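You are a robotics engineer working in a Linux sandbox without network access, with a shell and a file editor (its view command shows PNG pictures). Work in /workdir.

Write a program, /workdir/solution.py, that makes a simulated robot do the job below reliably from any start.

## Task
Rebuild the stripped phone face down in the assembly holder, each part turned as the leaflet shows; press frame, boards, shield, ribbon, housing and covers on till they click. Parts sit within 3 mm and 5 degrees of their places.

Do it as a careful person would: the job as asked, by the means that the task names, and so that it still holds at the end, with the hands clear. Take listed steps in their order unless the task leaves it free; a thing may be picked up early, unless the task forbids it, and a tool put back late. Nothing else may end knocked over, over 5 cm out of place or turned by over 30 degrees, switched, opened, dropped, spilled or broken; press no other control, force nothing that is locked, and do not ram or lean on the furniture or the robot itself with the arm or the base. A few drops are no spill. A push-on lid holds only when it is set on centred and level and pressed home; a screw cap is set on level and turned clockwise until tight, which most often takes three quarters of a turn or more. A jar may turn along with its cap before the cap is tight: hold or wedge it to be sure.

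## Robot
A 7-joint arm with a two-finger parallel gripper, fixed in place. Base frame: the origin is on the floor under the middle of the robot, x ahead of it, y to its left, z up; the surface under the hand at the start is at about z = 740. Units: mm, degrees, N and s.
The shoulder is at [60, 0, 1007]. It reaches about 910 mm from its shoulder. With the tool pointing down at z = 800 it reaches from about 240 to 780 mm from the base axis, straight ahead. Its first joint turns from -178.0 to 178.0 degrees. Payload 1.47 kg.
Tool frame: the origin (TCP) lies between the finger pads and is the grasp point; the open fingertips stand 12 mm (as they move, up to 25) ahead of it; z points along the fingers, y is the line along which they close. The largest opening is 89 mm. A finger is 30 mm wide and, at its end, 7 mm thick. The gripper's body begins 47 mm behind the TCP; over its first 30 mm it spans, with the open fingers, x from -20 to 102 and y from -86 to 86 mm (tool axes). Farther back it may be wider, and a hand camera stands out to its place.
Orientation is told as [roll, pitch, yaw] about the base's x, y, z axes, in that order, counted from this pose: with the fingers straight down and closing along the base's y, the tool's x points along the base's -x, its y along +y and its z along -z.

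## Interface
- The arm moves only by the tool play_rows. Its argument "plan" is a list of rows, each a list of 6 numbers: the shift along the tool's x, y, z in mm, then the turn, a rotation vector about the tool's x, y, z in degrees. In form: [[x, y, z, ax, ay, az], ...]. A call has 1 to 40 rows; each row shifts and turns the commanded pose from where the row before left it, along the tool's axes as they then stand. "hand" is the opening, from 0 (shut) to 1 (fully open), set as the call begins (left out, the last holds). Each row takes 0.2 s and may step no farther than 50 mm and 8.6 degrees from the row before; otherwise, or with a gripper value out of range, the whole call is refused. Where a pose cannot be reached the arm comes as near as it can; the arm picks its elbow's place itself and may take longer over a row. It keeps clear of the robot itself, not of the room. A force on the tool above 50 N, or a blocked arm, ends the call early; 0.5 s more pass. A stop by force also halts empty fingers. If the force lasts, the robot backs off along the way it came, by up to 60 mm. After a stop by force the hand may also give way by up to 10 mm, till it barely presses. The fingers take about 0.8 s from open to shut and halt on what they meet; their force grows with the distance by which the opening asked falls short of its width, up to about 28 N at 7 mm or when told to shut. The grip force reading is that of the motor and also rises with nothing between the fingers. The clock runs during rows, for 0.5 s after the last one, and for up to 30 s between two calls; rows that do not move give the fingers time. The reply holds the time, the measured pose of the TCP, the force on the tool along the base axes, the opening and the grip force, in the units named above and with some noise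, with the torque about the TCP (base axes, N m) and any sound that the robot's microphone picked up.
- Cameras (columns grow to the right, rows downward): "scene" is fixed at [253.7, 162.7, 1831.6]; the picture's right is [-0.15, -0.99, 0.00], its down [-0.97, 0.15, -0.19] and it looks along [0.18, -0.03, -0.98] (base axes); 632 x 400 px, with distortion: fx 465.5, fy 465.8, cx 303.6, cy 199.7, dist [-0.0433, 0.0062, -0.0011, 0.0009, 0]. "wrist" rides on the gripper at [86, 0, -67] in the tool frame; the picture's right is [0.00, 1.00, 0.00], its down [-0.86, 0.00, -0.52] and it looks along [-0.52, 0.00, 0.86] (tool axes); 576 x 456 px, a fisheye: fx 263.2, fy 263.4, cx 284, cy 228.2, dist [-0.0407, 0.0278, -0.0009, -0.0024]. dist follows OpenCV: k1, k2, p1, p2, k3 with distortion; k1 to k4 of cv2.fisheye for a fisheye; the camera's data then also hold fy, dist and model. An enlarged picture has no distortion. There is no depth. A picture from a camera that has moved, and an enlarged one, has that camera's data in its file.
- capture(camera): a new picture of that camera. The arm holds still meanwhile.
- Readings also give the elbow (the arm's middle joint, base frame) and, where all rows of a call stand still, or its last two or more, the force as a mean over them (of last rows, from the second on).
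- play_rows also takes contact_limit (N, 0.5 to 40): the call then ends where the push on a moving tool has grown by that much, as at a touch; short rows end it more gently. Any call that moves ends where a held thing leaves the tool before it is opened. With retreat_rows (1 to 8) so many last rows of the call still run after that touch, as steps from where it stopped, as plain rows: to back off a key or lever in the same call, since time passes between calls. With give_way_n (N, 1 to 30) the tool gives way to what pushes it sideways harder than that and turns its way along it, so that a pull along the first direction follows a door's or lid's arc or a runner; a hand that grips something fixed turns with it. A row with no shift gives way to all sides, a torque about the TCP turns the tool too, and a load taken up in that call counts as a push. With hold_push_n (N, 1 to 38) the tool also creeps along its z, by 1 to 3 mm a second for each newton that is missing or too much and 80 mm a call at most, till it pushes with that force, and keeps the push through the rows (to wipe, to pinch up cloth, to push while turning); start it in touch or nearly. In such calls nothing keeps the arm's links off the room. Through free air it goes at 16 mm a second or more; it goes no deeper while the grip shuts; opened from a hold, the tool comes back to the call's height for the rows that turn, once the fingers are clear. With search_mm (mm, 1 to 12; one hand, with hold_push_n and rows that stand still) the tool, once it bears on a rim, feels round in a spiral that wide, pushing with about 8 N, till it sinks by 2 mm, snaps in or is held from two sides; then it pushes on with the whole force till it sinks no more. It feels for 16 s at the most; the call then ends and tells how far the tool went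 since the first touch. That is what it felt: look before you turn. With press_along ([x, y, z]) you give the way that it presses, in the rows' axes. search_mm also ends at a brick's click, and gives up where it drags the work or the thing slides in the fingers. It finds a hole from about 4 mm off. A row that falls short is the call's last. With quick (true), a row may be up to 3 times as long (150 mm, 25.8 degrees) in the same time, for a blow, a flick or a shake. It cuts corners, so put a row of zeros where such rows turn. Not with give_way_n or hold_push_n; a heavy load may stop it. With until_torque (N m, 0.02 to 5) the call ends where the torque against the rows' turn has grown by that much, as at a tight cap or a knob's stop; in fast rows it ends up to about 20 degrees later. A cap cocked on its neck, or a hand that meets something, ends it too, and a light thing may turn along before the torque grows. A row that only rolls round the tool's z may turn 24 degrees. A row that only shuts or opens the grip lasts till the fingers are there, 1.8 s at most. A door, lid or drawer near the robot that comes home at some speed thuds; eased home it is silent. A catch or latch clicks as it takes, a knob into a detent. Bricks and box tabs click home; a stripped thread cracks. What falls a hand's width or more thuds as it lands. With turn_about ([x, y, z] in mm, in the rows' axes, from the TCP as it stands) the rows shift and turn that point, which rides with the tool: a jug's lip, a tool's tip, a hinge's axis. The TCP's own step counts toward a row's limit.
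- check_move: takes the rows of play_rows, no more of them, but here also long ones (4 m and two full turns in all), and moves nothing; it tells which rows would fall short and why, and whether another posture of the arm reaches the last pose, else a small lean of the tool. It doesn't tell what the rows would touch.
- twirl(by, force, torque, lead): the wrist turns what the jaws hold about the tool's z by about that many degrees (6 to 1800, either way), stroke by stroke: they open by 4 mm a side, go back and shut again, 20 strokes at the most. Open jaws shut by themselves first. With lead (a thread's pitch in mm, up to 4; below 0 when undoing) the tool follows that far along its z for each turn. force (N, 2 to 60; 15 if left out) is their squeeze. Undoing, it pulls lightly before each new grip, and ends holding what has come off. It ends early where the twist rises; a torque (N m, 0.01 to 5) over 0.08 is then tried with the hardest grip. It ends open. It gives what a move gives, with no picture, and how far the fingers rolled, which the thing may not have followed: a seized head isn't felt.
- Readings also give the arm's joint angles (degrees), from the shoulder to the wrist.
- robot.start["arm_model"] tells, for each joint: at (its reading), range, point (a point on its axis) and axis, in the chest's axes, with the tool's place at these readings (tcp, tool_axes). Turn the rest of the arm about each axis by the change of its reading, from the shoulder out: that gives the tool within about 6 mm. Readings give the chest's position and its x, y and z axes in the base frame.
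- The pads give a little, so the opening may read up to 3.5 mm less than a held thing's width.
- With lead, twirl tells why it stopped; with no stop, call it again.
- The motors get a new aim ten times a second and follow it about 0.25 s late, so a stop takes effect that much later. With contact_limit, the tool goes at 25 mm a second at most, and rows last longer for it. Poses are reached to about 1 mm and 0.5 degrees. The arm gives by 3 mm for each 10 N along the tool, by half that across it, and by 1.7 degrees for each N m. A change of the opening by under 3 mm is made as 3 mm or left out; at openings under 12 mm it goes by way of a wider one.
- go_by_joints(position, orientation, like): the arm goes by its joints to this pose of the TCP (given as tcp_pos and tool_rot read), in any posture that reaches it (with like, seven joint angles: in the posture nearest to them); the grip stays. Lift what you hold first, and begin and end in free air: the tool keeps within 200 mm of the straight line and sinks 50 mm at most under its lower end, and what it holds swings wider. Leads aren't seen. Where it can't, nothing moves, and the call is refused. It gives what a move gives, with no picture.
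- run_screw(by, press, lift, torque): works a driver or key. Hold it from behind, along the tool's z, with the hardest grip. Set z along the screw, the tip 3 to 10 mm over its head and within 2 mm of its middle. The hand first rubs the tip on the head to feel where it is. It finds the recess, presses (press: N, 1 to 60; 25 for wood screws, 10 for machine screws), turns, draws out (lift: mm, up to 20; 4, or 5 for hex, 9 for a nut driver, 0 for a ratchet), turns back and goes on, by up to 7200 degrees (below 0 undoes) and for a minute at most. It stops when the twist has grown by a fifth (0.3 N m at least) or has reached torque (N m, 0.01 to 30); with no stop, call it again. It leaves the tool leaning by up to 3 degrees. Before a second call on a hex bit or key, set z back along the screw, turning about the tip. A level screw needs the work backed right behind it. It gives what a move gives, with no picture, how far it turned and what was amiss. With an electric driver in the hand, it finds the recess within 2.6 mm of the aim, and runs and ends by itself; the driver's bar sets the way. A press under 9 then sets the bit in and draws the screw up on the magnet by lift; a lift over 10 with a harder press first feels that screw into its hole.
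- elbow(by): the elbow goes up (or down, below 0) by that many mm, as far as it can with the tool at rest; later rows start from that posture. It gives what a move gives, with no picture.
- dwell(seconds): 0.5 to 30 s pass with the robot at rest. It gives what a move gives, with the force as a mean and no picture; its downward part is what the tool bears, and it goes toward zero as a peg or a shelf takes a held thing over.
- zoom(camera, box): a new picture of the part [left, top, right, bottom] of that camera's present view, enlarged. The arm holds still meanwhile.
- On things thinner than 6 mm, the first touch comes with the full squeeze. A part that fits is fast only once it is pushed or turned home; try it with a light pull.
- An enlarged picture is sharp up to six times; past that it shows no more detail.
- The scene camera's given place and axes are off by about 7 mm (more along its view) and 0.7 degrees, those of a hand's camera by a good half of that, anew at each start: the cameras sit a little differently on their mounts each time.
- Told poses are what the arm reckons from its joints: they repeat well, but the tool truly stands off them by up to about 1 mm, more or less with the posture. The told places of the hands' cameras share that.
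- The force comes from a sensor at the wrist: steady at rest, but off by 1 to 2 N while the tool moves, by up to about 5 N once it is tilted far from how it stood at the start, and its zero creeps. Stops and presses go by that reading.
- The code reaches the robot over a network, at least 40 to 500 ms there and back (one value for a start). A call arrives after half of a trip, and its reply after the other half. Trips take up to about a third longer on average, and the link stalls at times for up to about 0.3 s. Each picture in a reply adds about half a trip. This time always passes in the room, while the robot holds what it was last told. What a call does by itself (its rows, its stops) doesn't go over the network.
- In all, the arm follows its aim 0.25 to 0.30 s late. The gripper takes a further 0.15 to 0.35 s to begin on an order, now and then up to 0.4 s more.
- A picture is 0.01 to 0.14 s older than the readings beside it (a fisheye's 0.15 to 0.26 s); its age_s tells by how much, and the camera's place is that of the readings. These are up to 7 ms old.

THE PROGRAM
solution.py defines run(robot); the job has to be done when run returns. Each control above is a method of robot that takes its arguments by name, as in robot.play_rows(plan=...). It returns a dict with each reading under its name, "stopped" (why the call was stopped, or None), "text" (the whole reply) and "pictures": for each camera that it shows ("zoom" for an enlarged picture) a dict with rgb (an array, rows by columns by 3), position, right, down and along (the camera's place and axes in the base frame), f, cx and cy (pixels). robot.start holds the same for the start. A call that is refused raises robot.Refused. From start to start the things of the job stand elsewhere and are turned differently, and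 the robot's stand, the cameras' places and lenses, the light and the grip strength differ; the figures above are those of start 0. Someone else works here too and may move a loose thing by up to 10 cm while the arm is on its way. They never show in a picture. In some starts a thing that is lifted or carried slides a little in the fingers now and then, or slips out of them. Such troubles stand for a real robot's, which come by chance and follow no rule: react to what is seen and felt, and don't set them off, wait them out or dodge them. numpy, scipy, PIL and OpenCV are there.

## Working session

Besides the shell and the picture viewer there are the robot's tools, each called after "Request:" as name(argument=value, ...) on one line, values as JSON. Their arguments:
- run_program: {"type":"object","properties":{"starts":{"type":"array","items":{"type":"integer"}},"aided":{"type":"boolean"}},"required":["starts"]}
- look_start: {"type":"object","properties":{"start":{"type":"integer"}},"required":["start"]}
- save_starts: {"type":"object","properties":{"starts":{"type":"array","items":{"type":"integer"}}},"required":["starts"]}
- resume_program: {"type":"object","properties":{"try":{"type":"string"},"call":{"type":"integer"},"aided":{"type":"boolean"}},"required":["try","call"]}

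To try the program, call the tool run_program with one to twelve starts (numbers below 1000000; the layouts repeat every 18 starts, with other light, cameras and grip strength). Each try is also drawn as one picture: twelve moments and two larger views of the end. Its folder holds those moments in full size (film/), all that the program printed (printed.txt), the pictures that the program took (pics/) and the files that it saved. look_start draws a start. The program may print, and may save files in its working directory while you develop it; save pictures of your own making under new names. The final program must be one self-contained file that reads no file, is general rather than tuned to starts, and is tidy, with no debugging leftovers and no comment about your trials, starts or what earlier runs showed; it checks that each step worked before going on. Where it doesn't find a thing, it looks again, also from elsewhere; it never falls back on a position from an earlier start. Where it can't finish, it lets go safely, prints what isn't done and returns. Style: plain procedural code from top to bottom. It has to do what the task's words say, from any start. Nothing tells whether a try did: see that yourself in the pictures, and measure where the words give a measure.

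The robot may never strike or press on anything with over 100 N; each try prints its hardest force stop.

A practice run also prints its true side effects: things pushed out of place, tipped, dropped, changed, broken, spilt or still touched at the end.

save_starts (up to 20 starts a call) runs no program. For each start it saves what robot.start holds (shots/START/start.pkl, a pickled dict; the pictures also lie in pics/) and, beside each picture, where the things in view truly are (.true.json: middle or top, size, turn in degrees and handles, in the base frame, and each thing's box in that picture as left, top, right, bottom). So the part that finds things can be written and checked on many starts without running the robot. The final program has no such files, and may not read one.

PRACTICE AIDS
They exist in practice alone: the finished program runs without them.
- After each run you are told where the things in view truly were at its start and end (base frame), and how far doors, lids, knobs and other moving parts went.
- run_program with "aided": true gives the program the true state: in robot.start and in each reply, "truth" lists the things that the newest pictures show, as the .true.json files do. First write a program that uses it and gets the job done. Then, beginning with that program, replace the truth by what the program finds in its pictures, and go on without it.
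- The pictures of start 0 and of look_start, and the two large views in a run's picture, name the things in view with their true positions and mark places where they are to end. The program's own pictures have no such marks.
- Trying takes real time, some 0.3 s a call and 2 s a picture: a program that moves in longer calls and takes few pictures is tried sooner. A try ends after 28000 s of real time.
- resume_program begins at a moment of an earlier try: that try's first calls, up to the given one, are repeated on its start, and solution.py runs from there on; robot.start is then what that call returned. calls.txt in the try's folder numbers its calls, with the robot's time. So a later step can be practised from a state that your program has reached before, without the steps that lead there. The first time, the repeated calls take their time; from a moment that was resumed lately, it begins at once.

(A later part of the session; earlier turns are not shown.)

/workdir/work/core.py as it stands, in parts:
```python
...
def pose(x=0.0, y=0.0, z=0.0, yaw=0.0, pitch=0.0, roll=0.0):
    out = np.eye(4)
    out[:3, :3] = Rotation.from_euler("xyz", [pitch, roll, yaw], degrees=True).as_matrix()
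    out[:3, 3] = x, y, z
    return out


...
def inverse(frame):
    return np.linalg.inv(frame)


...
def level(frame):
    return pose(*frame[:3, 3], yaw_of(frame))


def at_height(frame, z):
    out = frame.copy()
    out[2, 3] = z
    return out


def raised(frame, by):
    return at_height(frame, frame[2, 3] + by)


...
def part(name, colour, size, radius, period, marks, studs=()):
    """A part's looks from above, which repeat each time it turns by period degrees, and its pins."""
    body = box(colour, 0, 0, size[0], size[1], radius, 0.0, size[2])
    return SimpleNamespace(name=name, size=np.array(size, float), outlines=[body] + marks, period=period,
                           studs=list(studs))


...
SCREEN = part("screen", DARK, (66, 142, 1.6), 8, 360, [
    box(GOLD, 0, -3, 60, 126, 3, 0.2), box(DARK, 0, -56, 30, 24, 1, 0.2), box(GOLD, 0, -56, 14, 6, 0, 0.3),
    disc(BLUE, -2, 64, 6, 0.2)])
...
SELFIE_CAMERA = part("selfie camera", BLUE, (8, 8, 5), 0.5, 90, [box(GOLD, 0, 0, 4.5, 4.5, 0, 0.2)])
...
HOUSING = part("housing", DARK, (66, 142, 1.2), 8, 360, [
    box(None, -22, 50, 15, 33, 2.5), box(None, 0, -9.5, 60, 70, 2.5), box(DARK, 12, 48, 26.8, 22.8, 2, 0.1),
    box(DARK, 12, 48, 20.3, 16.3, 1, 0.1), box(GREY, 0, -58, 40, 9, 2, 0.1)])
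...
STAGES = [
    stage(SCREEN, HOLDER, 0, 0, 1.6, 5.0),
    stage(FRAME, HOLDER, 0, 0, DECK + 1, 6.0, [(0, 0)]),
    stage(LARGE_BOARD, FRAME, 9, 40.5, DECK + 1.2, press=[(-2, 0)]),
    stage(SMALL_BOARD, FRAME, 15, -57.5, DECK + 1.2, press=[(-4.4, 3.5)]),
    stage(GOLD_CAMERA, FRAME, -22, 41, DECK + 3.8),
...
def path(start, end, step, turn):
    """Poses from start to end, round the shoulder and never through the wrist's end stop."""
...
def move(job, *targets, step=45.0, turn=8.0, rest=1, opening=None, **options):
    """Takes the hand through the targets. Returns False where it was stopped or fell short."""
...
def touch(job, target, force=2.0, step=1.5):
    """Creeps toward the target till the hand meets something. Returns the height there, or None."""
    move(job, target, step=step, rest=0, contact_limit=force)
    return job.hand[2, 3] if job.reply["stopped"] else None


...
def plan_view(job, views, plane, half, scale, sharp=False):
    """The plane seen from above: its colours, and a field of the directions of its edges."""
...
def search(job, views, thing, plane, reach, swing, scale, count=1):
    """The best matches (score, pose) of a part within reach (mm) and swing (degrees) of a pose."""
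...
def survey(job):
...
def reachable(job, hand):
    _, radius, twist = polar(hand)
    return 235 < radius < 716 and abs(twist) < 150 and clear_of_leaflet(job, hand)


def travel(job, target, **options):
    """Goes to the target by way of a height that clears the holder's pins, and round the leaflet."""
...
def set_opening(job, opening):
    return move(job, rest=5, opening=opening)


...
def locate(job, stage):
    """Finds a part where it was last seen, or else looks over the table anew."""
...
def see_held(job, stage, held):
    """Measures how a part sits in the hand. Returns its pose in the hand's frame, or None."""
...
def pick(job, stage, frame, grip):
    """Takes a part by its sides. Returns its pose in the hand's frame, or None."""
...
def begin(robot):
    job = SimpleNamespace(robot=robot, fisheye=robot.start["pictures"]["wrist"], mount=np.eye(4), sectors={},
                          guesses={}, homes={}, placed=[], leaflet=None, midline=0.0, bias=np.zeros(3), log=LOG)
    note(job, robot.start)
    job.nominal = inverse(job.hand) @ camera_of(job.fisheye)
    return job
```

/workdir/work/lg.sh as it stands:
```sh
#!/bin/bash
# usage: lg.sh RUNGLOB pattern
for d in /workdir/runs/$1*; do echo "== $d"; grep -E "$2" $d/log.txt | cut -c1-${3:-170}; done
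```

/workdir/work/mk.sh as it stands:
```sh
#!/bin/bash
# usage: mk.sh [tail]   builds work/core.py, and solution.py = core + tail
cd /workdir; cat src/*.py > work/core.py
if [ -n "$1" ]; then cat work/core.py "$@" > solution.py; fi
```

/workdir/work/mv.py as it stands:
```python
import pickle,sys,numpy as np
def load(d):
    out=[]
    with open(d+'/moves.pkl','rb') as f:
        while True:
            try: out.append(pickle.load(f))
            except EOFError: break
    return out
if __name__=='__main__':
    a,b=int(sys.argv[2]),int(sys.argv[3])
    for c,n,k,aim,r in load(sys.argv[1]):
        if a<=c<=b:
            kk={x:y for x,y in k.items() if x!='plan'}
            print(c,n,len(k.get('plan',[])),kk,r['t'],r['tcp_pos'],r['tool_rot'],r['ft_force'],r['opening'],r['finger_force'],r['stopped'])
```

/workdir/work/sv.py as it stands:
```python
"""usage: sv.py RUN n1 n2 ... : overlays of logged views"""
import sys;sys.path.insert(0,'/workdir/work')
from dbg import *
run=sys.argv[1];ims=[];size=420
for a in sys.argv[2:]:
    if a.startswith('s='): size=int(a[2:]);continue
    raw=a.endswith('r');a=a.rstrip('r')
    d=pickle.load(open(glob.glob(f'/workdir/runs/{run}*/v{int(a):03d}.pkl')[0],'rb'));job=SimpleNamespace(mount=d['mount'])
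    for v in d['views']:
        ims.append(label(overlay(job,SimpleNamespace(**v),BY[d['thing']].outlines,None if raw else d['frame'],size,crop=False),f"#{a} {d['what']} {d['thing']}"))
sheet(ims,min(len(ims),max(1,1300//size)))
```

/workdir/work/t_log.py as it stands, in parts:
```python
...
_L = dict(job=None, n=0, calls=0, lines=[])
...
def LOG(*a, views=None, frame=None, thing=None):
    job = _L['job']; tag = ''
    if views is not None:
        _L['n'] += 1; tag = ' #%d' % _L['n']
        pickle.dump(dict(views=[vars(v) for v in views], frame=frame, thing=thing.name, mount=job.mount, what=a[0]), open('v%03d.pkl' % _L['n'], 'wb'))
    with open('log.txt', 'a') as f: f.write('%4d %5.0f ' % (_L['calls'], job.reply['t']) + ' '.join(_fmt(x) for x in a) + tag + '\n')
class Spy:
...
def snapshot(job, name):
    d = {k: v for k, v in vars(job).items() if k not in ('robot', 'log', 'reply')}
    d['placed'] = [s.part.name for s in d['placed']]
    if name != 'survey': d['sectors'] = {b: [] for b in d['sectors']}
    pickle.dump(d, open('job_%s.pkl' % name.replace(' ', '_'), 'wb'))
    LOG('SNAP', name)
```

```bash
cd /workdir && grep -E "DOWN|PINCH|LIFT|SHAKE|TEXT|Error|Trouble" runs/026_start2/log.txt | cut -c1-150; grep " pic" runs/026_start2/log.txt | awk '{printf "%s ",$NF}'
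```

```text
  14    87 DOWN shield 739.84 [0.2, 0.6, 0.6] (0.17 0.24 -21.78 | -0.27 | 0.3 -0.8)
  18    96 PINCH shield 2 0.40 [0.1, 0.4, 0.9] 19.20 28.00 [0.0, 0.4, 0.7]
  20    99 LIFT True 19.20 28.10
  22   102 SHAKE True 19.20 27.80
  38   134 DOWN lens cover 740.24 [0.3, 0.4, 0.6] (0.18 0.98 -21.45 | 0.12 | 0.5 0.1)
  42   142 PINCH lens cover 2 -0.20 [0.3, 0.3, 0.6] 18.90 27.90 [0.4, 0.4, 0.7]
  44   146 LIFT True 18.90 28.00
  46   149 SHAKE True 18.90 27.60
  60   179 DOWN large board 745.98 [0.0, 0.0, 0.6] (0.20 -0.37 -20.34 | -0.09 | -0.2 0.2)
  64   187 PINCH large board 2 -2.60 [-0.2, 0.0, 1.1] 29.40 0.00 [-0.4, 0.4, 1.1]
  66   190 LIFT True 29.40 0.00
  71   200 PINCH large board 8 -6.00 [0.0, -0.8, 1.3] 29.40 0.60 [0.1, -0.2, 4.8]
  73   203 LIFT True 29.40 0.10
  78   214 PINCH large board 18 -4.80 [-0.3, 0.3, 3.9] 29.40 0.10 [-0.5, -0.7, 6.9]
  80   217 LIFT True 29.40 0.10
  95   247 DOWN ribbon 740.20 [0.3, 0.4, 0.9] (0.19 0.50 -21.33 | -0.04 | 0.1 -0.4)
  99   256 PINCH ribbon 2 0.20 [0.4, 0.0, 0.8] 0.00 22.40 [0.1, 0.0, 4.6]
 101   256 TEXT ['stopped in row 4: the held thing left the tool; the commanded pose is now the measured one']
 101   257 LIFT False 0.00 21.80
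 106   266 PINCH ribbon 8 0.20 [0.7, 0.2, 1.3] 0.00 21.90 [0.1, 0.0, 4.6]
 108   266 TEXT ['stopped in row 4: the held thing left the tool; the commanded pose is now the measured one']
 108   268 LIFT False 0.00 23.00
 113   275 TEXT ['stopped in row 3: the held thing left the tool; the commanded pose is now the measured one']
 113   277 PINCH ribbon 18 0.30 [0.2, 0.4, 0.8] 0.00 22.70 [0.6, 0.2, 1.8]
 115   280 LIFT True 0.00 23.20
 129   308 DOWN screen 741.26 [0.6, 0.2, 0.6] (0.15 0.07 -14.28 | -0.05 | 0.1 -0.2)
 133   317 PINCH screen 2 -2.30 [0.8, 0.4, 1.1] 66.00 27.70 [0.4, -0.2, 3.8]
 135   320 LIFT True 66.00 27.70
 137   323 SHAKE True 66.00 28.30
 151   352 DOWN small board 740.26 [0.5, 0.0, 1.1] (0.20 -0.19 -21.42 | 0.25 | -0.1 -0.9)
 155   360 PINCH small board 2 -0.20 [0.7, 0.0, 1.1] 18.00 1.20 [0.7, 0.2, 3.7]
 157   364 LIFT True 17.70 0.00
 162   373 PINCH small board 8 -0.30 [0.4, 0.0, 1.4] 18.00 0.40 [1.6, -0.7, 3.6]
 164   376 LIFT True 17.70 0.20
 169   386 PINCH small board 18 -0.20 [0.1, 0.6, 2.0] 18.00 1.10 [0.7, 0.1, 3.9]
 171   390 LIFT True 17.70 0.10
 185   416 DOWN back plate 741.46 [0.6, 0.2, 1.3] (0.12 0.05 -16.04 | -0.30 | -0.0 -0.3)
 189   425 PINCH back plate 2 -2.40 [0.4, 0.8, 1.5] 66.00 27.70 [0.5, -1.2, 3.8]
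 191   428 LIFT True 66.00 27.70
 193   432 SHAKE True 66.00 28.00
#3 #4 #7 #8 #11 #12 #13 #14 #15 #16 #19 #20 #21 #22 #23 #24 #27 #28 #31 #32 #33 #34 #35 #36 #39 #40 
```

```bash
cd /workdir && python3 work/sv.py 026 s=430 3 15 19 27 31 39
```

```text
(no output)
```

View /workdir/work/t.png

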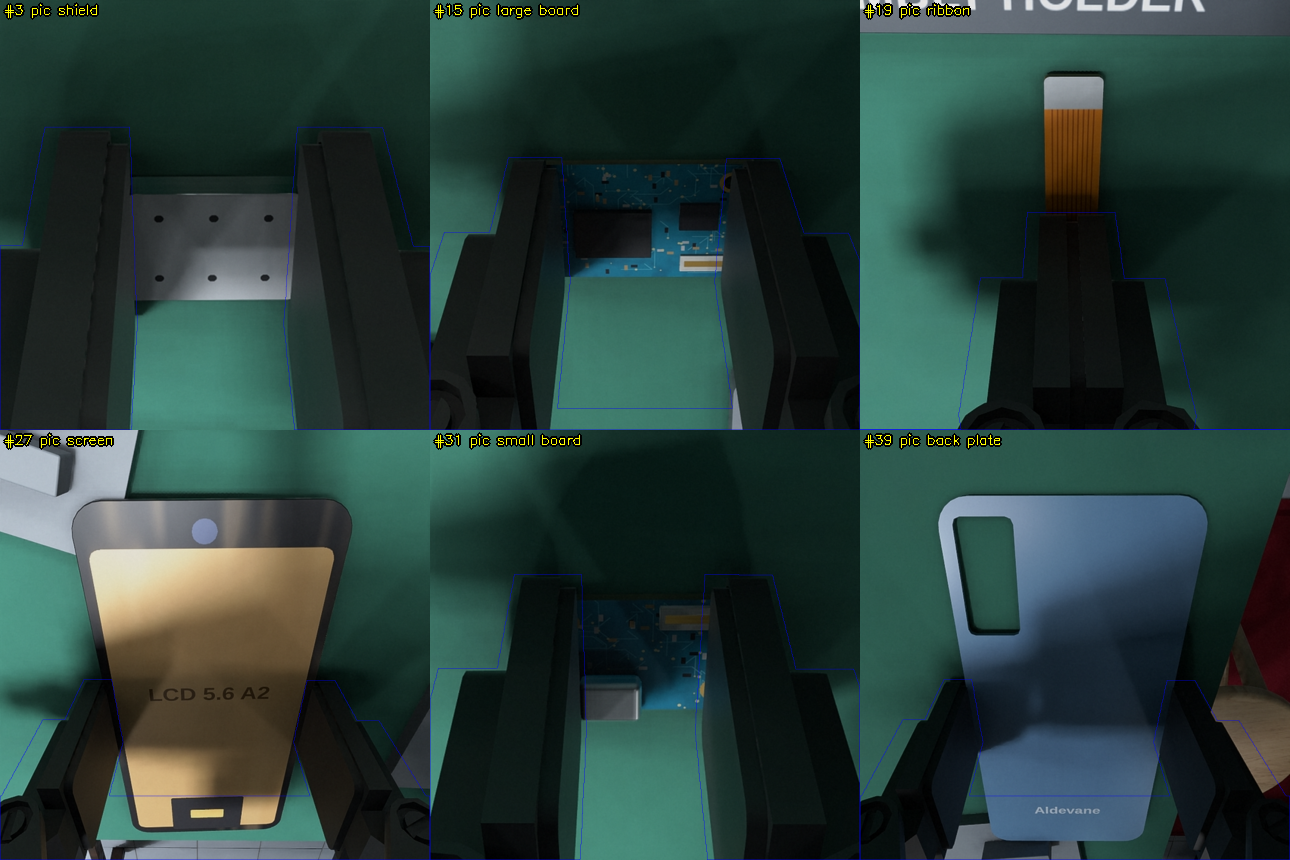

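```bash
cd /workdir && cat > work/t_deep.py <<'EOF'
def run(robot):
  job = _L['job'] = begin(Spy(robot))
  try:
    survey(job); snapshot(job, 'survey')
    lost = []
    for rnd in range(2):
      for stage in STAGES:
        thing = stage.part
        if thing in (SELFIE_CAMERA, SCREEN) or thing.name in lost: continue
        try:
            frame = locate(job, stage) if rnd == 0 else job.guesses[thing.name][0]
            w = thing.size[0]
            stage.depth = min(thing.size[2] + 6.0, 10) if thing is not HOUSING else 7
            grip = SimpleNamespace(tips=pose(0, 0, -stage.depth), width=w, lift=0)
            if not reachable(job, frame @ pose(z=20)): continue
            held = pick(job, stage, level(frame), grip)
            if held is None:
                LOG('NOPICK', thing.name); lost.append(thing.name); continue
            home = raised(job.aim, -8)
            ok = travel(job, at_height(level(job.holder), 815), step=35, rest=4)
            h2 = see_held(job, stage, held) if ok else None
            ok = ok and move(job, raised(job.aim, -3), job.aim, rest=2)
            ok = ok and travel(job, raised(home, 12), step=35, rest=4)
            h3 = see_held(job, stage, held) if ok else None
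            LOG('CARRY', thing.name, ok, *[None if h is None else inverse(held) @ h for h in (h2, h3)], job.opening)
            if not ok:
                lost.append(thing.name); continue
            touch(job, raised(home, -1))
            set_opening(job, w + 7); move(job, raised(job.aim, 20), rest=0)
        except Trouble as t:
            LOG('FAIL', t); lost.append(thing.name)
  except Exception:
    LOG(traceback.format_exc()[-600:])
EOF
work/mk.sh work/t_log.py work/t_deep.py
```

```text
(no output)
```

Request:
run_program(starts=[0,6,10])

```text
start 0: the program ran to its end; ended at 1190 s after 543 calls; force stops 0; side effects: none; picture: runs/027_start0/film.png
truly, at the start (base frame, mm): copper backed screen middle [428.0, 358.0, 754.0], turned -92.0 degrees; large camera module middle [623.0, 205.0, 756.0], turned -105.0 degrees; gold camera module middle [611.0, 162.0, 756.0], turned -105.0 degrees; blue selfie camera middle [378.0, 92.0, 743.0], turned 2.0 degrees; red ear speaker middle [571.0, 173.0, 755.0], turned -105.0 degrees; round vibration motor middle [542.0, 227.0, 755.0], turned -105.0 degrees; black loudspeaker middle [502.0, 238.0, 756.0], turned -105.0 degrees; yellow headphone jack middle [530.0, 184.0, 756.0], turned -105.0 degrees; white pouch battery middle [360.0, -98.0, 755.0], turned -71.0 degrees; pocketed middle frame middle [431.0, 458.0, 756.0], turned -92.0 degrees; large teal circuit board middle [487.0, -35.0, 754.0], turned -71.0 degrees; small teal port board middle [440.0, -51.0, 755.0], turned -71.0 degrees; silver shield can middle [490.0, 195.0, 754.0], turned -105.0 degrees; orange ribbon link middle [481.0, -84.0, 753.0], turned -71.0 degrees; black inner housing middle [516.0, -210.0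, 752.0], turned -89.0 degrees; steel blue back plate middle [517.0, -310.0, 754.0], turned -89.0 degrees
truly, at the end (base frame, mm): copper backed screen middle [428.0, 358.0, 754.0], turned -92.0 degrees; large camera module middle [590.0, 240.0, 752.0], turned -152.0 degrees; blue selfie camera middle [378.0, 92.0, 743.0], turned 2.0 degrees; red ear speaker middle [585.0, 186.0, 755.0], turned -90.0 degrees; white pouch battery middle [360.0, -97.0, 755.0], turned -71.0 degrees; pocketed middle frame middle [430.0, 459.0, 756.0], turned -92.0 degrees; large teal circuit board middle [487.0, -35.0, 754.0], turned -71.0 degrees; small teal port board middle [441.0, -51.0, 755.0], turned -71.0 degrees; silver shield can middle [498.0, 186.0, 754.0], turned -89.0 degrees; orange ribbon link middle [481.0, -84.0, 753.0], turned -71.0 degrees; black inner housing middle [515.0, -210.0, 752.0], turned -89.0 degrees; steel blue back plate middle [518.0, -310.0, 754.0], turned -89.0 degrees; twin lens cover middle [461.0, 190.0, 747.0], turned -111.0 degrees; wide parts rest middle [517.0, -260.0, 746.0], turned -89.0 degrees; circuit rest middle [418.0, -78.0, 746.0], turned -71.0 degrees

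start 6: the program ran to its end; ended at 1313 s after 592 calls; force stops 0; side effects: none; picture: runs/027_start6/film.png
truly, at the start (base frame, mm): copper backed screen middle [268.0, 609.0, 754.0], turned -46.0 degrees; large camera module middle [334.0, 512.0, 756.0], turned -56.0 degrees; gold camera module middle [358.0, 476.0, 756.0], turned -56.0 degrees; blue selfie camera middle [175.0, 469.0, 743.0], turned 46.0 degrees; red ear speaker middle [323.0, 452.0, 755.0], turned -56.0 degrees; black loudspeaker middle [229.0, 443.0, 756.0], turned -56.0 degrees; white pouch battery middle [501.0, 243.0, 755.0], turned -27.0 degrees; pocketed middle frame middle [198.0, 681.0, 756.0], turned -46.0 degrees; large teal circuit board middle [548.0, 377.0, 754.0], turned -27.0 degrees; small teal port board middle [526.0, 332.0, 755.0], turned -27.0 degrees; silver shield can middle [253.0, 406.0, 754.0], turned -56.0 degrees; orange ribbon link middle [578.0, 337.0, 753.0], turned -27.0 degrees; black inner housing middle [645.0, 228.0, 752.0], turned -49.0 degrees; steel blue back plate middle [711.0, 153.0, 754.0], turned -49.0 degrees; twin lens cover middle [202.0, 399.0, 755.0], turned -56.0 degrees; small parts rest middle [276.0, 448.0, 746.0], turned -56.0 degrees
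truly, at the end (base frame, mm): copper backed screen middle [268.0, 609.0, 754.0], turned -46.0 degrees; large camera module middle [274.0, 555.0, 745.0], turned -15.0 degrees; gold camera module middle [355.0, 488.0, 756.0], turned -51.0 degrees; red ear speaker middle [323.0, 460.0, 755.0], turned -51.0 degrees; black loudspeaker middle [301.0, 366.0, 743.0], turned -34.0 degrees; white pouch battery middle [501.0, 243.0, 755.0], turned -27.0 degrees; pocketed middle frame middle [198.0, 681.0, 756.0], turned -46.0 degrees; large teal circuit board middle [548.0, 377.0, 754.0], turned -27.0 degrees; small teal port board middle [525.0, 333.0, 755.0], turned -27.0 degrees; silver shield can middle [258.0, 407.0, 754.0], turned -50.0 degrees; orange ribbon link middle [578.0, 337.0, 753.0], turned -27.0 degrees; black inner housing middle [645.0, 228.0, 752.0], turned -49.0 degrees; steel blue back plate middle [711.0, 154.0, 754.0], turned -49.0 degrees; twin lens cover middle [221.0, 386.0, 749.0], turned -59.0 degrees; wide parts rest middle [678.0, 190.0, 746.0], turned -49.0 degrees; circuit rest middle [528.0, 297.0, 746.0], turned -27.0 degrees

start 10: the program ran to its end; ended at 970 s after 518 calls; force stops 0; side effects: none; picture: runs/027_start10/film.png
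truly, at the start (base frame, mm): copper backed screen middle [171.0, 606.0, 754.0], turned -35.0 degrees; large camera module middle [288.0, 526.0, 756.0], turned -46.0 degrees; gold camera module middle [318.0, 495.0, 756.0], turned -46.0 degrees; red ear speaker middle [288.0, 465.0, 755.0], turned -46.0 degrees; black loudspeaker middle [197.0, 439.0, 756.0], turned -46.0 degrees; yellow headphone jack middle [258.0, 436.0, 756.0], turned -46.0 degrees; white pouch battery middle [357.0, 211.0, 755.0], turned -67.0 degrees; pocketed middle frame middle [90.0, 664.0, 756.0], turned -35.0 degrees; large teal circuit board middle [480.0, 283.0, 754.0], turned -67.0 degrees; small teal port board middle [434.0, 263.0, 755.0], turned -67.0 degrees; silver shield can middle [228.0, 407.0, 754.0], turned -46.0 degrees; orange ribbon link middle [477.0, 234.0, 753.0], turned -67.0 degrees; black inner housing middle [584.0, 209.0, 752.0], turned -41.0 degrees; steel blue back plate middle [658.0, 143.0, 754.0], turned -41.0 degrees; twin lens cover middle [179.0, 391.0, 755.0], turned -46.0 degrees; small parts rest middle [243.0, 452.0, 746.0], turned -46.0 degrees
truly, at the end (base frame, mm): copper backed screen middle [171.0, 606.0, 754.0], turned -35.0 degrees; large camera module middle [287.0, 527.0, 756.0], turned -46.0 degrees; blue selfie camera middle [172.0, 425.0, 748.0], turned -160.0 degrees; red ear speaker middle [288.0, 465.0, 755.0], turned -46.0 degrees; round vibration motor middle [227.0, 469.0, 755.0], turned -56.0 degrees; black loudspeaker middle [197.0, 440.0, 756.0], turned -46.0 degrees; yellow headphone jack middle [257.0, 437.0, 756.0], turned -46.0 degrees; white pouch battery middle [357.0, 212.0, 755.0], turned -66.0 degrees; pocketed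 middle frame middle [89.0, 664.0, 756.0], turned -35.0 degrees; large teal circuit board middle [480.0, 284.0, 754.0], turned -67.0 degrees; small teal port board middle [434.0, 264.0, 755.0], turned -67.0 degrees; silver shield can middle [228.0, 408.0, 754.0], turned -46.0 degrees; orange ribbon link middle [477.0, 234.0, 753.0], turned -67.0 degrees; black inner housing middle [583.0, 209.0, 752.0], turned -41.0 degrees; steel blue back plate middle [659.0, 144.0, 754.0], turned -41.0 degrees; twin lens cover middle [180.0, 391.0, 755.0], turned -46.0 degrees
```

```bash
cd /workdir; work/lg.sh 027 "CARRY|NOPICK|FAIL|TEXT" 170 | sed -e 's/; the commanded pose is now the measured one//' | awk '/CARRY/ && /True/ { line=$0; gsub(/[()|]/," ",line); n=split(line,a," "); big=0; for(i=n-12;i<n;i++){v=a[i]<0?-a[i]:a[i]; if(v>(((i-(n-12))%6>=3)?1.5:0.3)) big=1}; if(!big){ok++; next} } {print} END{print ok" quiet carries"}'
```

```text
== /workdir/runs/027_start0
 243   531 FAIL the loudspeaker wasn't found
 250   550 NOPICK headphone jack
 315   688 CARRY ribbon True (0.00 0.29 -0.01 | -0.01 | 0.2 -0.3) (0.01 0.31 0.01 | -0.04 | 0.3 -0.2) 10.10
 383   840 NOPICK lens cover
 436   960 NOPICK gold camera
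 439   967 NOPICK large camera
 442   974 NOPICK ear speaker
 445   981 NOPICK vibration motor
== /workdir/runs/027_start10
  70   145 CARRY large board True (-0.15 1.84 -0.03 | -0.09 | -0.7 -0.0) (-0.37 2.94 -0.02 | -0.01 | -0.1 0.1) 41.90
 119   236 NOPICK large camera
 194   370 CARRY headphone jack True (-0.84 0.09 0.10 | 0.32 | 0.1 0.0) (-0.00 0.09 0.09 | 0.07 | -0.0 0.5) 6.70
 347   661 CARRY small board True (-0.15 1.66 -0.01 | -0.55 | 1.2 0.1) (-0.17 1.65 -0.04 | -0.03 | 1.1 -0.5) 30.10
 409   767 CARRY loudspeaker True (0.00 0.04 0.04 | 0.05 | 0.0 0.1) (-0.04 1.70 -0.07 | 0.04 | 1.2 -0.3) 16.60
 423   790 CARRY headphone jack True (-1.49 0.06 0.10 | -0.02 | 0.0 0.2) (-0.01 0.03 0.08 | 0.05 | -0.0 -0.0) 6.70
== /workdir/runs/027_start6
 123   288 NOPICK large camera
 224   502 FAIL the loudspeaker wasn't found
 312   688 FAIL the headphone jack wasn't found
 454  1006 FAIL the lens cover wasn't found
 482  1070 CARRY large board True (-0.06 2.83 -0.01 | 0.15 | -0.0 0.2) (-0.06 2.86 -0.01 | -0.03 | -0.2 0.3) 42.00
 502  1114 NOPICK gold camera
 505  1120 NOPICK ear speaker
 508  1127 NOPICK vibration motor
 536  1188 CARRY shield True (-0.03 2.11 -0.06 | -0.06 | 1.8 -0.2) (5.86 2.17 -0.04 | 0.10 | 1.5 0.2) 18.80
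59 quiet carries
```

```bash
cd /workdir && grep -h -E "large camera" runs/025_start{3,6,10,13}/log.txt runs/027_start{6,10}/log.txt | grep -v -E "FAIL|NOPICK" | cut -c1-170; grep -h -E "guesses (lens|selfie)" runs/025_start{3,6,10,13}/log.txt | cut -c1-150; python3 work/mv.py runs/027_start10 113 119 | cut -c1-220;  python3 work/mv.py runs/025_start5 498 501 | cut -c1-200;  python3 work/mv.py runs/025_start9 195 199 | cut -c1-200
```

```text
  35    50 guesses large camera [(0.38, 213.0, 359.0, -23), (0.37, 225.0, 372.0, 35), (0.3, 319.0, 507.0, -42)]
 246   465 spot large camera 0.45 (211.16 359.65 756.00 | -36.26 | 0.0 0.0)
 248   470 spot large camera 0.45 (211.30 358.72 756.00 | -46.77 | 0.0 0.0)
 248   470 sight large camera 0.56 (211.74 359.62 757.16 | -45.27 | -0.0 0.0) 0.56 (211.74 359.61 757.16 | -45.06 | -0.4 0.0) #33
  35    62 guesses large camera [(0.39, 195.0, 394.0, 48), (0.39, 210.0, 404.0, 35), (0.2, 145.0, 664.0, 41)]
 230   506 spot large camera 0.51 (194.40 392.54 756.00 | -45.52 | 0.0 0.0)
 232   511 spot large camera 0.46 (193.41 392.27 756.00 | -39.39 | 0.0 0.0)
 232   511 sight large camera 0.56 (193.96 392.99 757.14 | -46.47 | -0.0 0.0) 0.56 (193.96 392.99 757.14 | -46.71 | -0.3 -0.1) #31
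  35    47 guesses large camera [(0.36, 172.0, 386.0, -55), (0.36, 185.0, 398.0, -23), (0.19, 42.0, 638.0, -29)]
 206   385 spot large camera 0.56 (172.59 384.93 756.00 | -52.75 | 0.0 0.0)
 208   390 spot large camera 0.41 (172.21 385.10 756.00 | -66.60 | 0.0 0.0)
 208   390 sight large camera 0.56 (172.50 385.33 756.46 | -77.48 | -0.0 -0.0) 0.57 (172.50 385.32 756.46 | -82.50 | -0.1 -0.1) #31
  35    52 guesses large camera [(0.39, 198.0, 395.0, -29), (0.38, 185.0, 382.0, 35), (0.19, 54.0, 622.0, 41)]
 216   424 spot large camera 0.55 (198.56 395.72 756.00 | -31.56 | 0.0 0.0)
 218   428 spot large camera 0.52 (198.04 394.87 756.00 | -26.53 | 0.0 0.0)
 218   428 sight large camera 0.37 (198.33 395.53 757.00 | -25.79 | -0.1 0.0) 0.37 (198.35 395.56 757.05 | -25.11 | -0.4 -0.3) #31
 220   432 spot large camera 0.57 (186.19 382.21 756.00 | -50.58 | 0.0 0.0)
 222   437 spot large camera 0.13 (185.43 382.25 756.00 | -43.35 | 0.0 0.0)
 222   437 sight large camera 0.55 (186.07 382.71 756.89 | -46.80 | -0.1 -0.1) 0.55 (186.07 382.69 756.89 | -46.91 | -1.0 -0.6) #32
  35    62 guesses large camera [(0.39, 208.0, 403.0, 41), (0.36, 193.0, 393.0, 35), (0.2, 145.0, 664.0, 41)]
 118   275 spot large camera 0.53 (194.23 392.76 756.00 | -48.64 | 0.0 0.0)
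 120   281 spot large camera 0.46 (193.63 392.63 756.00 | -44.72 | 0.0 0.0)
 120   281 sight large camera 0.54 (194.15 393.14 756.77 | -47.85 | 0.0 0.0) 0.54 (194.15 393.14 756.77 | -47.97 | 0.0 0.2) #18
  35    46 guesses large camera [(0.39, 186.0, 398.0, 35), (0.37, 173.0, 385.0, -36), (0.2, 42.0, 639.0, -29)]
 114   225 spot large camera 0.56 (172.67 384.89 756.00 | -52.81 | 0.0 0.0)
 116   229 spot large camera 0.44 (172.11 384.96 756.00 | -65.55 | 0.0 0.0)
 116   229 sight large camera 0.56 (172.53 385.39 756.83 | -79.70 | 0.0 0.0) 0.56 (172.53 385.39 756.83 | -82.41 | 0.1 0.1) #18
  35    50 guesses lens cover [(0.74, 219.0, 365.0, -43), (0.21, 231.0, 378.0, -52), (0.15, -5.0, 422.0, 91)]
  35    50 guesses selfie camera [(0.39, 201.0, 563.0, 0), (0.21, 356.0, 419.0, -9), (0.15, 480.0, 296.0, -41)]
  35    62 guesses lens cover [(0.73, 201.0, 398.0, -57), (0.2, 217.0, 407.0, -63), (0.17, 341.0, 516.0, -66)]
  35    62 guesses selfie camera [(0.78, 170.0, 471.0, 45), (0.21, 388.0, 453.0, 2), (0.19, 487.0, 355.0, -30)]
  35    47 guesses lens cover [(0.74, 178.0, 392.0, -47), (0.19, 192.0, 404.0, -53), (0.15, -12.0, 427.0, 91)]
  35    47 guesses selfie camera [(0.76, 169.0, 426.0, 23), (0.18, 319.0, 453.0, -54), (0.13, 425.0, 265.0, -64)]
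  35    52 guesses lens cover [(0.81, 191.0, 388.0, -43), (0.2, 205.0, 401.0, -53), (0.14, -9.0, 423.0, 94)]
  35    52 guesses selfie camera [(0.76, 399.0, 453.0, -30), (0.21, 355.0, 418.0, -43), (0.16, 427.0, 207.0, -54)]
113 play_rows 17 {'hand': 1.0} 224.7 [186.4, 396.3, 820.5] [-0.2, -0.1, -74.9] [0.0, 0.5, 0.1] 88.3 0.0 None
115 play_rows 18 {'hand': 1.0} 229.1 [172.5, 383.2, 806.3] [0.2, -0.2, -143.6] [0.3, 0.6, 0.2] 88.3 0.0 None
117 play_rows 12 {'hand': 0.23595505617977527} 232.4 [172.3, 383.3, 789.6] [0.2, -0.2, -169.5] [0.2, 0.6, 0.2] 20.8 0.0 None
118 play_rows 9 {'contact_limit': 2.0} 234.3 [172.8, 383.6, 781.6] [0.2, -0.2, -169.5] [0.4, 0.7, 0.6] 20.8 0.0 stopped in row 6: the force on the tool changed by as much as was asked; the commanded pose now lies on the 
119 play_rows 6 {} 236.1 [172.6, 384.5, 797.5] [0.1, -0.2, -169.5] [0.1, 0.7, -0.1] 20.8 0.0 None
498 play_rows 19 {'contact_limit': 16} 906.5 [539.1, 364.8, 794.7] [-0.1, -0.2, -134.8] [-0.3, -0.1, 2.6] 0.0 22.4 stopped in row 13: the force on the tool changed by as much as was asked; the command
499 play_rows 19 {'contact_limit': 23} 910.7 [539.2, 364.9, 794.5] [-0.1, -0.3, -134.8] [-1.1, -0.5, 4.2] 0.0 21.8 stopped in row 18: the force on the tool changed by as much as was asked; the command
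500 play_rows 19 {'contact_limit': 30} 915.1 [539.1, 365.0, 793.6] [0.0, -0.3, -134.8] [-8.4, -6.9, 26.6] 0.0 21.8 None
501 play_rows 19 {'contact_limit': 36} 918.5 [540.5, 365.4, 793.7] [0.1, -0.4, -134.8] [-2.4, -1.6, 5.7] 0.0 21.9 stopped in row 15: the force on the tool passed its limit at 52 N (the readings are fr
195 play_rows 13 {'hand': 1.0} 391.3 [76.8, 327.3, 820.3] [-0.3, 0.2, -162.2] [0.0, 0.5, 0.1] 88.8 0.0 None
197 play_rows 22 {'hand': 1.0} 396.8 [-72.7, 239.1, 820.8] [0.2, 0.4, -64.9] [-0.1, 0.2, -0.1] 88.8 0.1 None
199 play_rows 16 {'hand': 1.0} 398.8 [-75.1, 236.0, 819.1] [0.0, 0.2, -71.3] [0.2, 0.4, 0.3] 88.8 0.0 None
```

```bash
cd /workdir && python3 - <<'EOF'
import re,glob,collections
F=collections.defaultdict(list);Z=collections.defaultdict(list);P=collections.defaultdict(list)
for d in sorted(glob.glob('/workdir/runs/025*')):
    f=None
    for l in open(d+'/log.txt'):
        a=l.split()
        if a[2]=='press': f=(int(a[3]),float(a[4]))
        if a[2]=='CLICK': F[' '.join(a[3:-1])].append(f)
        m=re.search(r' placed ([a-z ]+) \((.*?)\)',l)
        if m: P[m[1]].append([float(x) for x in m[2].replace('|','').split()])
import numpy as np;np.set_printoptions(precision=2,suppress=True,linewidth=200)
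for k,v in F.items(): print(k,[a for a,b in v],'z',np.median([b for a,b in v]).round(2),np.std([b for a,b in v]).round(2))
for k,v in P.items():
    v=np.array(v);print(k,len(v),'med',np.median(v,0)[:3],'sd',v.std(0)[:3],'max',abs(v).max(0))
EOF
cat > work/ov.py <<'EOF'
import sys;sys.path.insert(0,'/workdir/work')
from dbg import *
def loadjob(r,name='survey'):
    job=SimpleNamespace(**pickle.load(open(glob.glob(f'/workdir/runs/{r}/job_{name}.pkl')[0],'rb')));job.log=lambda*a,**k:None
    job.placed=[s for s in STAGES if s.part.name in job.placed];return job
if __name__=='__main__':
    job=loadjob(sys.argv[1]);views=[v for s in job.sectors.values() for v in s]
    c,_,_=plan_view(job,views,at_height(level(job.holder),757)@pose(float(sys.argv[2]),float(sys.argv[3])),(float(sys.argv[4]),float(sys.argv[5])),float(sys.argv[6]))
    cv2.imwrite('/workdir/work/t.png',c[::-1,:,::-1])
EOF
python3 work/ov.py 025_start6 -120 0 200 150 3
```

```text
frame [23, 23, 23, 23, 23, 23, 23, 23, 23, 23] z -3.08 0.11
large board [23, 23, 23, 23, 23, 23, 23, 23, 23, 16] z 0.9 0.29
small board [16, 16, 16, 16, 23, 16, 16, 16, 16, 16] z 2.8 0.21
shield [16, 16, 23, 23, 16, 23, 23, 16, 16, 16] z -0.08 0.35
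ribbon [16, 16, 16, 16, 16, 16, 16, 16, 16] z 0.21 0.19
housing [30, 30, 30, 36, 30, 30, 36, 30, 30, 30] z -0.51 0.36
back plate [23, 23, 23, 23, 23, 23, 23, 23, 23] z -0.03 0.24
lens cover [16, 16, 23, 23, 16, 23, 23, 16, 16] z -0.53 0.29
screen 12 med [ 0.05 -0.11  0.16] sd [0.23 0.33 0.19] max [0.34 0.57 0.42 0.14 0.1  0.3 ]
frame 10 med [-0.   -0.02  1.33] sd [0.15 0.79 0.18] max [0.27 2.6  1.62 0.44 0.2  0.4 ]
large board 10 med [0.02 0.1  1.57] sd [0.2  0.24 0.47] max [0.45 0.48 1.96 0.49 0.6  0.3 ]
small board 10 med [0.04 0.17 1.48] sd [0.16 0.25 0.3 ] max [0.35 0.57 2.15 1.19 0.4  0.2 ]
gold camera 10 med [0.16 0.09 0.31] sd [0.15 0.25 0.33] max [0.36 0.44 0.74 1.83 0.1  0.3 ]
large camera 6 med [-0.03  0.02  0.29] sd [0.25 0.23 0.24] max [0.41 0.37 0.51 0.72 0.2  0.2 ]
ear speaker 10 med [0.09 0.07 0.12] sd [0.47 0.45 0.57] max [1.02 0.95 1.62 1.25 0.3  0.4 ]
vibration motor 10 med [-0.14  0.23  0.07] sd [0.2  0.27 0.35] max [0.52 0.82 0.67 0.49 9.8  0.7 ]
loudspeaker 9 med [ 0.09 -0.24  0.  ] sd [0.28 0.34 0.62] max [0.51 0.91 1.02 0.63 0.3  0.3 ]
headphone jack 10 med [0.23 0.15 0.22] sd [0.35 0.28 0.41] max [1.01 0.63 0.57 1.39 0.2  5.6 ]
battery 10 med [ 0.09 -0.04  0.11] sd [0.24 0.28 0.26] max [0.44 0.68 0.51 0.37 0.4  0.4 ]
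shield 10 med [0.   0.17 1.44] sd [0.47 0.31 0.24] max [1.09 0.64 1.92 4.76 0.3  0.2 ]
ribbon 9 med [-0.1  -0.16  1.61] sd [0.21 0.29 0.4 ] max [0.32 0.39 2.34 0.2  0.2  0.8 ]
housing 10 med [0.   0.   1.19] sd [0.29 0.14 0.15] max [0.56 0.25 1.31 0.17 0.2  0.4 ]
back plate 9 med [-0.16  0.12  1.56] sd [0.33 0.31 0.18] max [0.71 0.63 1.81 0.2  0.1  0.2 ]
lens cover 9 med [-0.05  0.23  1.53] sd [0.23 0.31 0.23] max [0.46 0.63 1.74 0.39 0.4  0.4 ]
selfie camera 5 med [ 0.11 -0.01 -0.23] sd [0.38 0.32 0.2 ] max [0.59 0.73 0.26 1.29 0.2  2.1 ]
```

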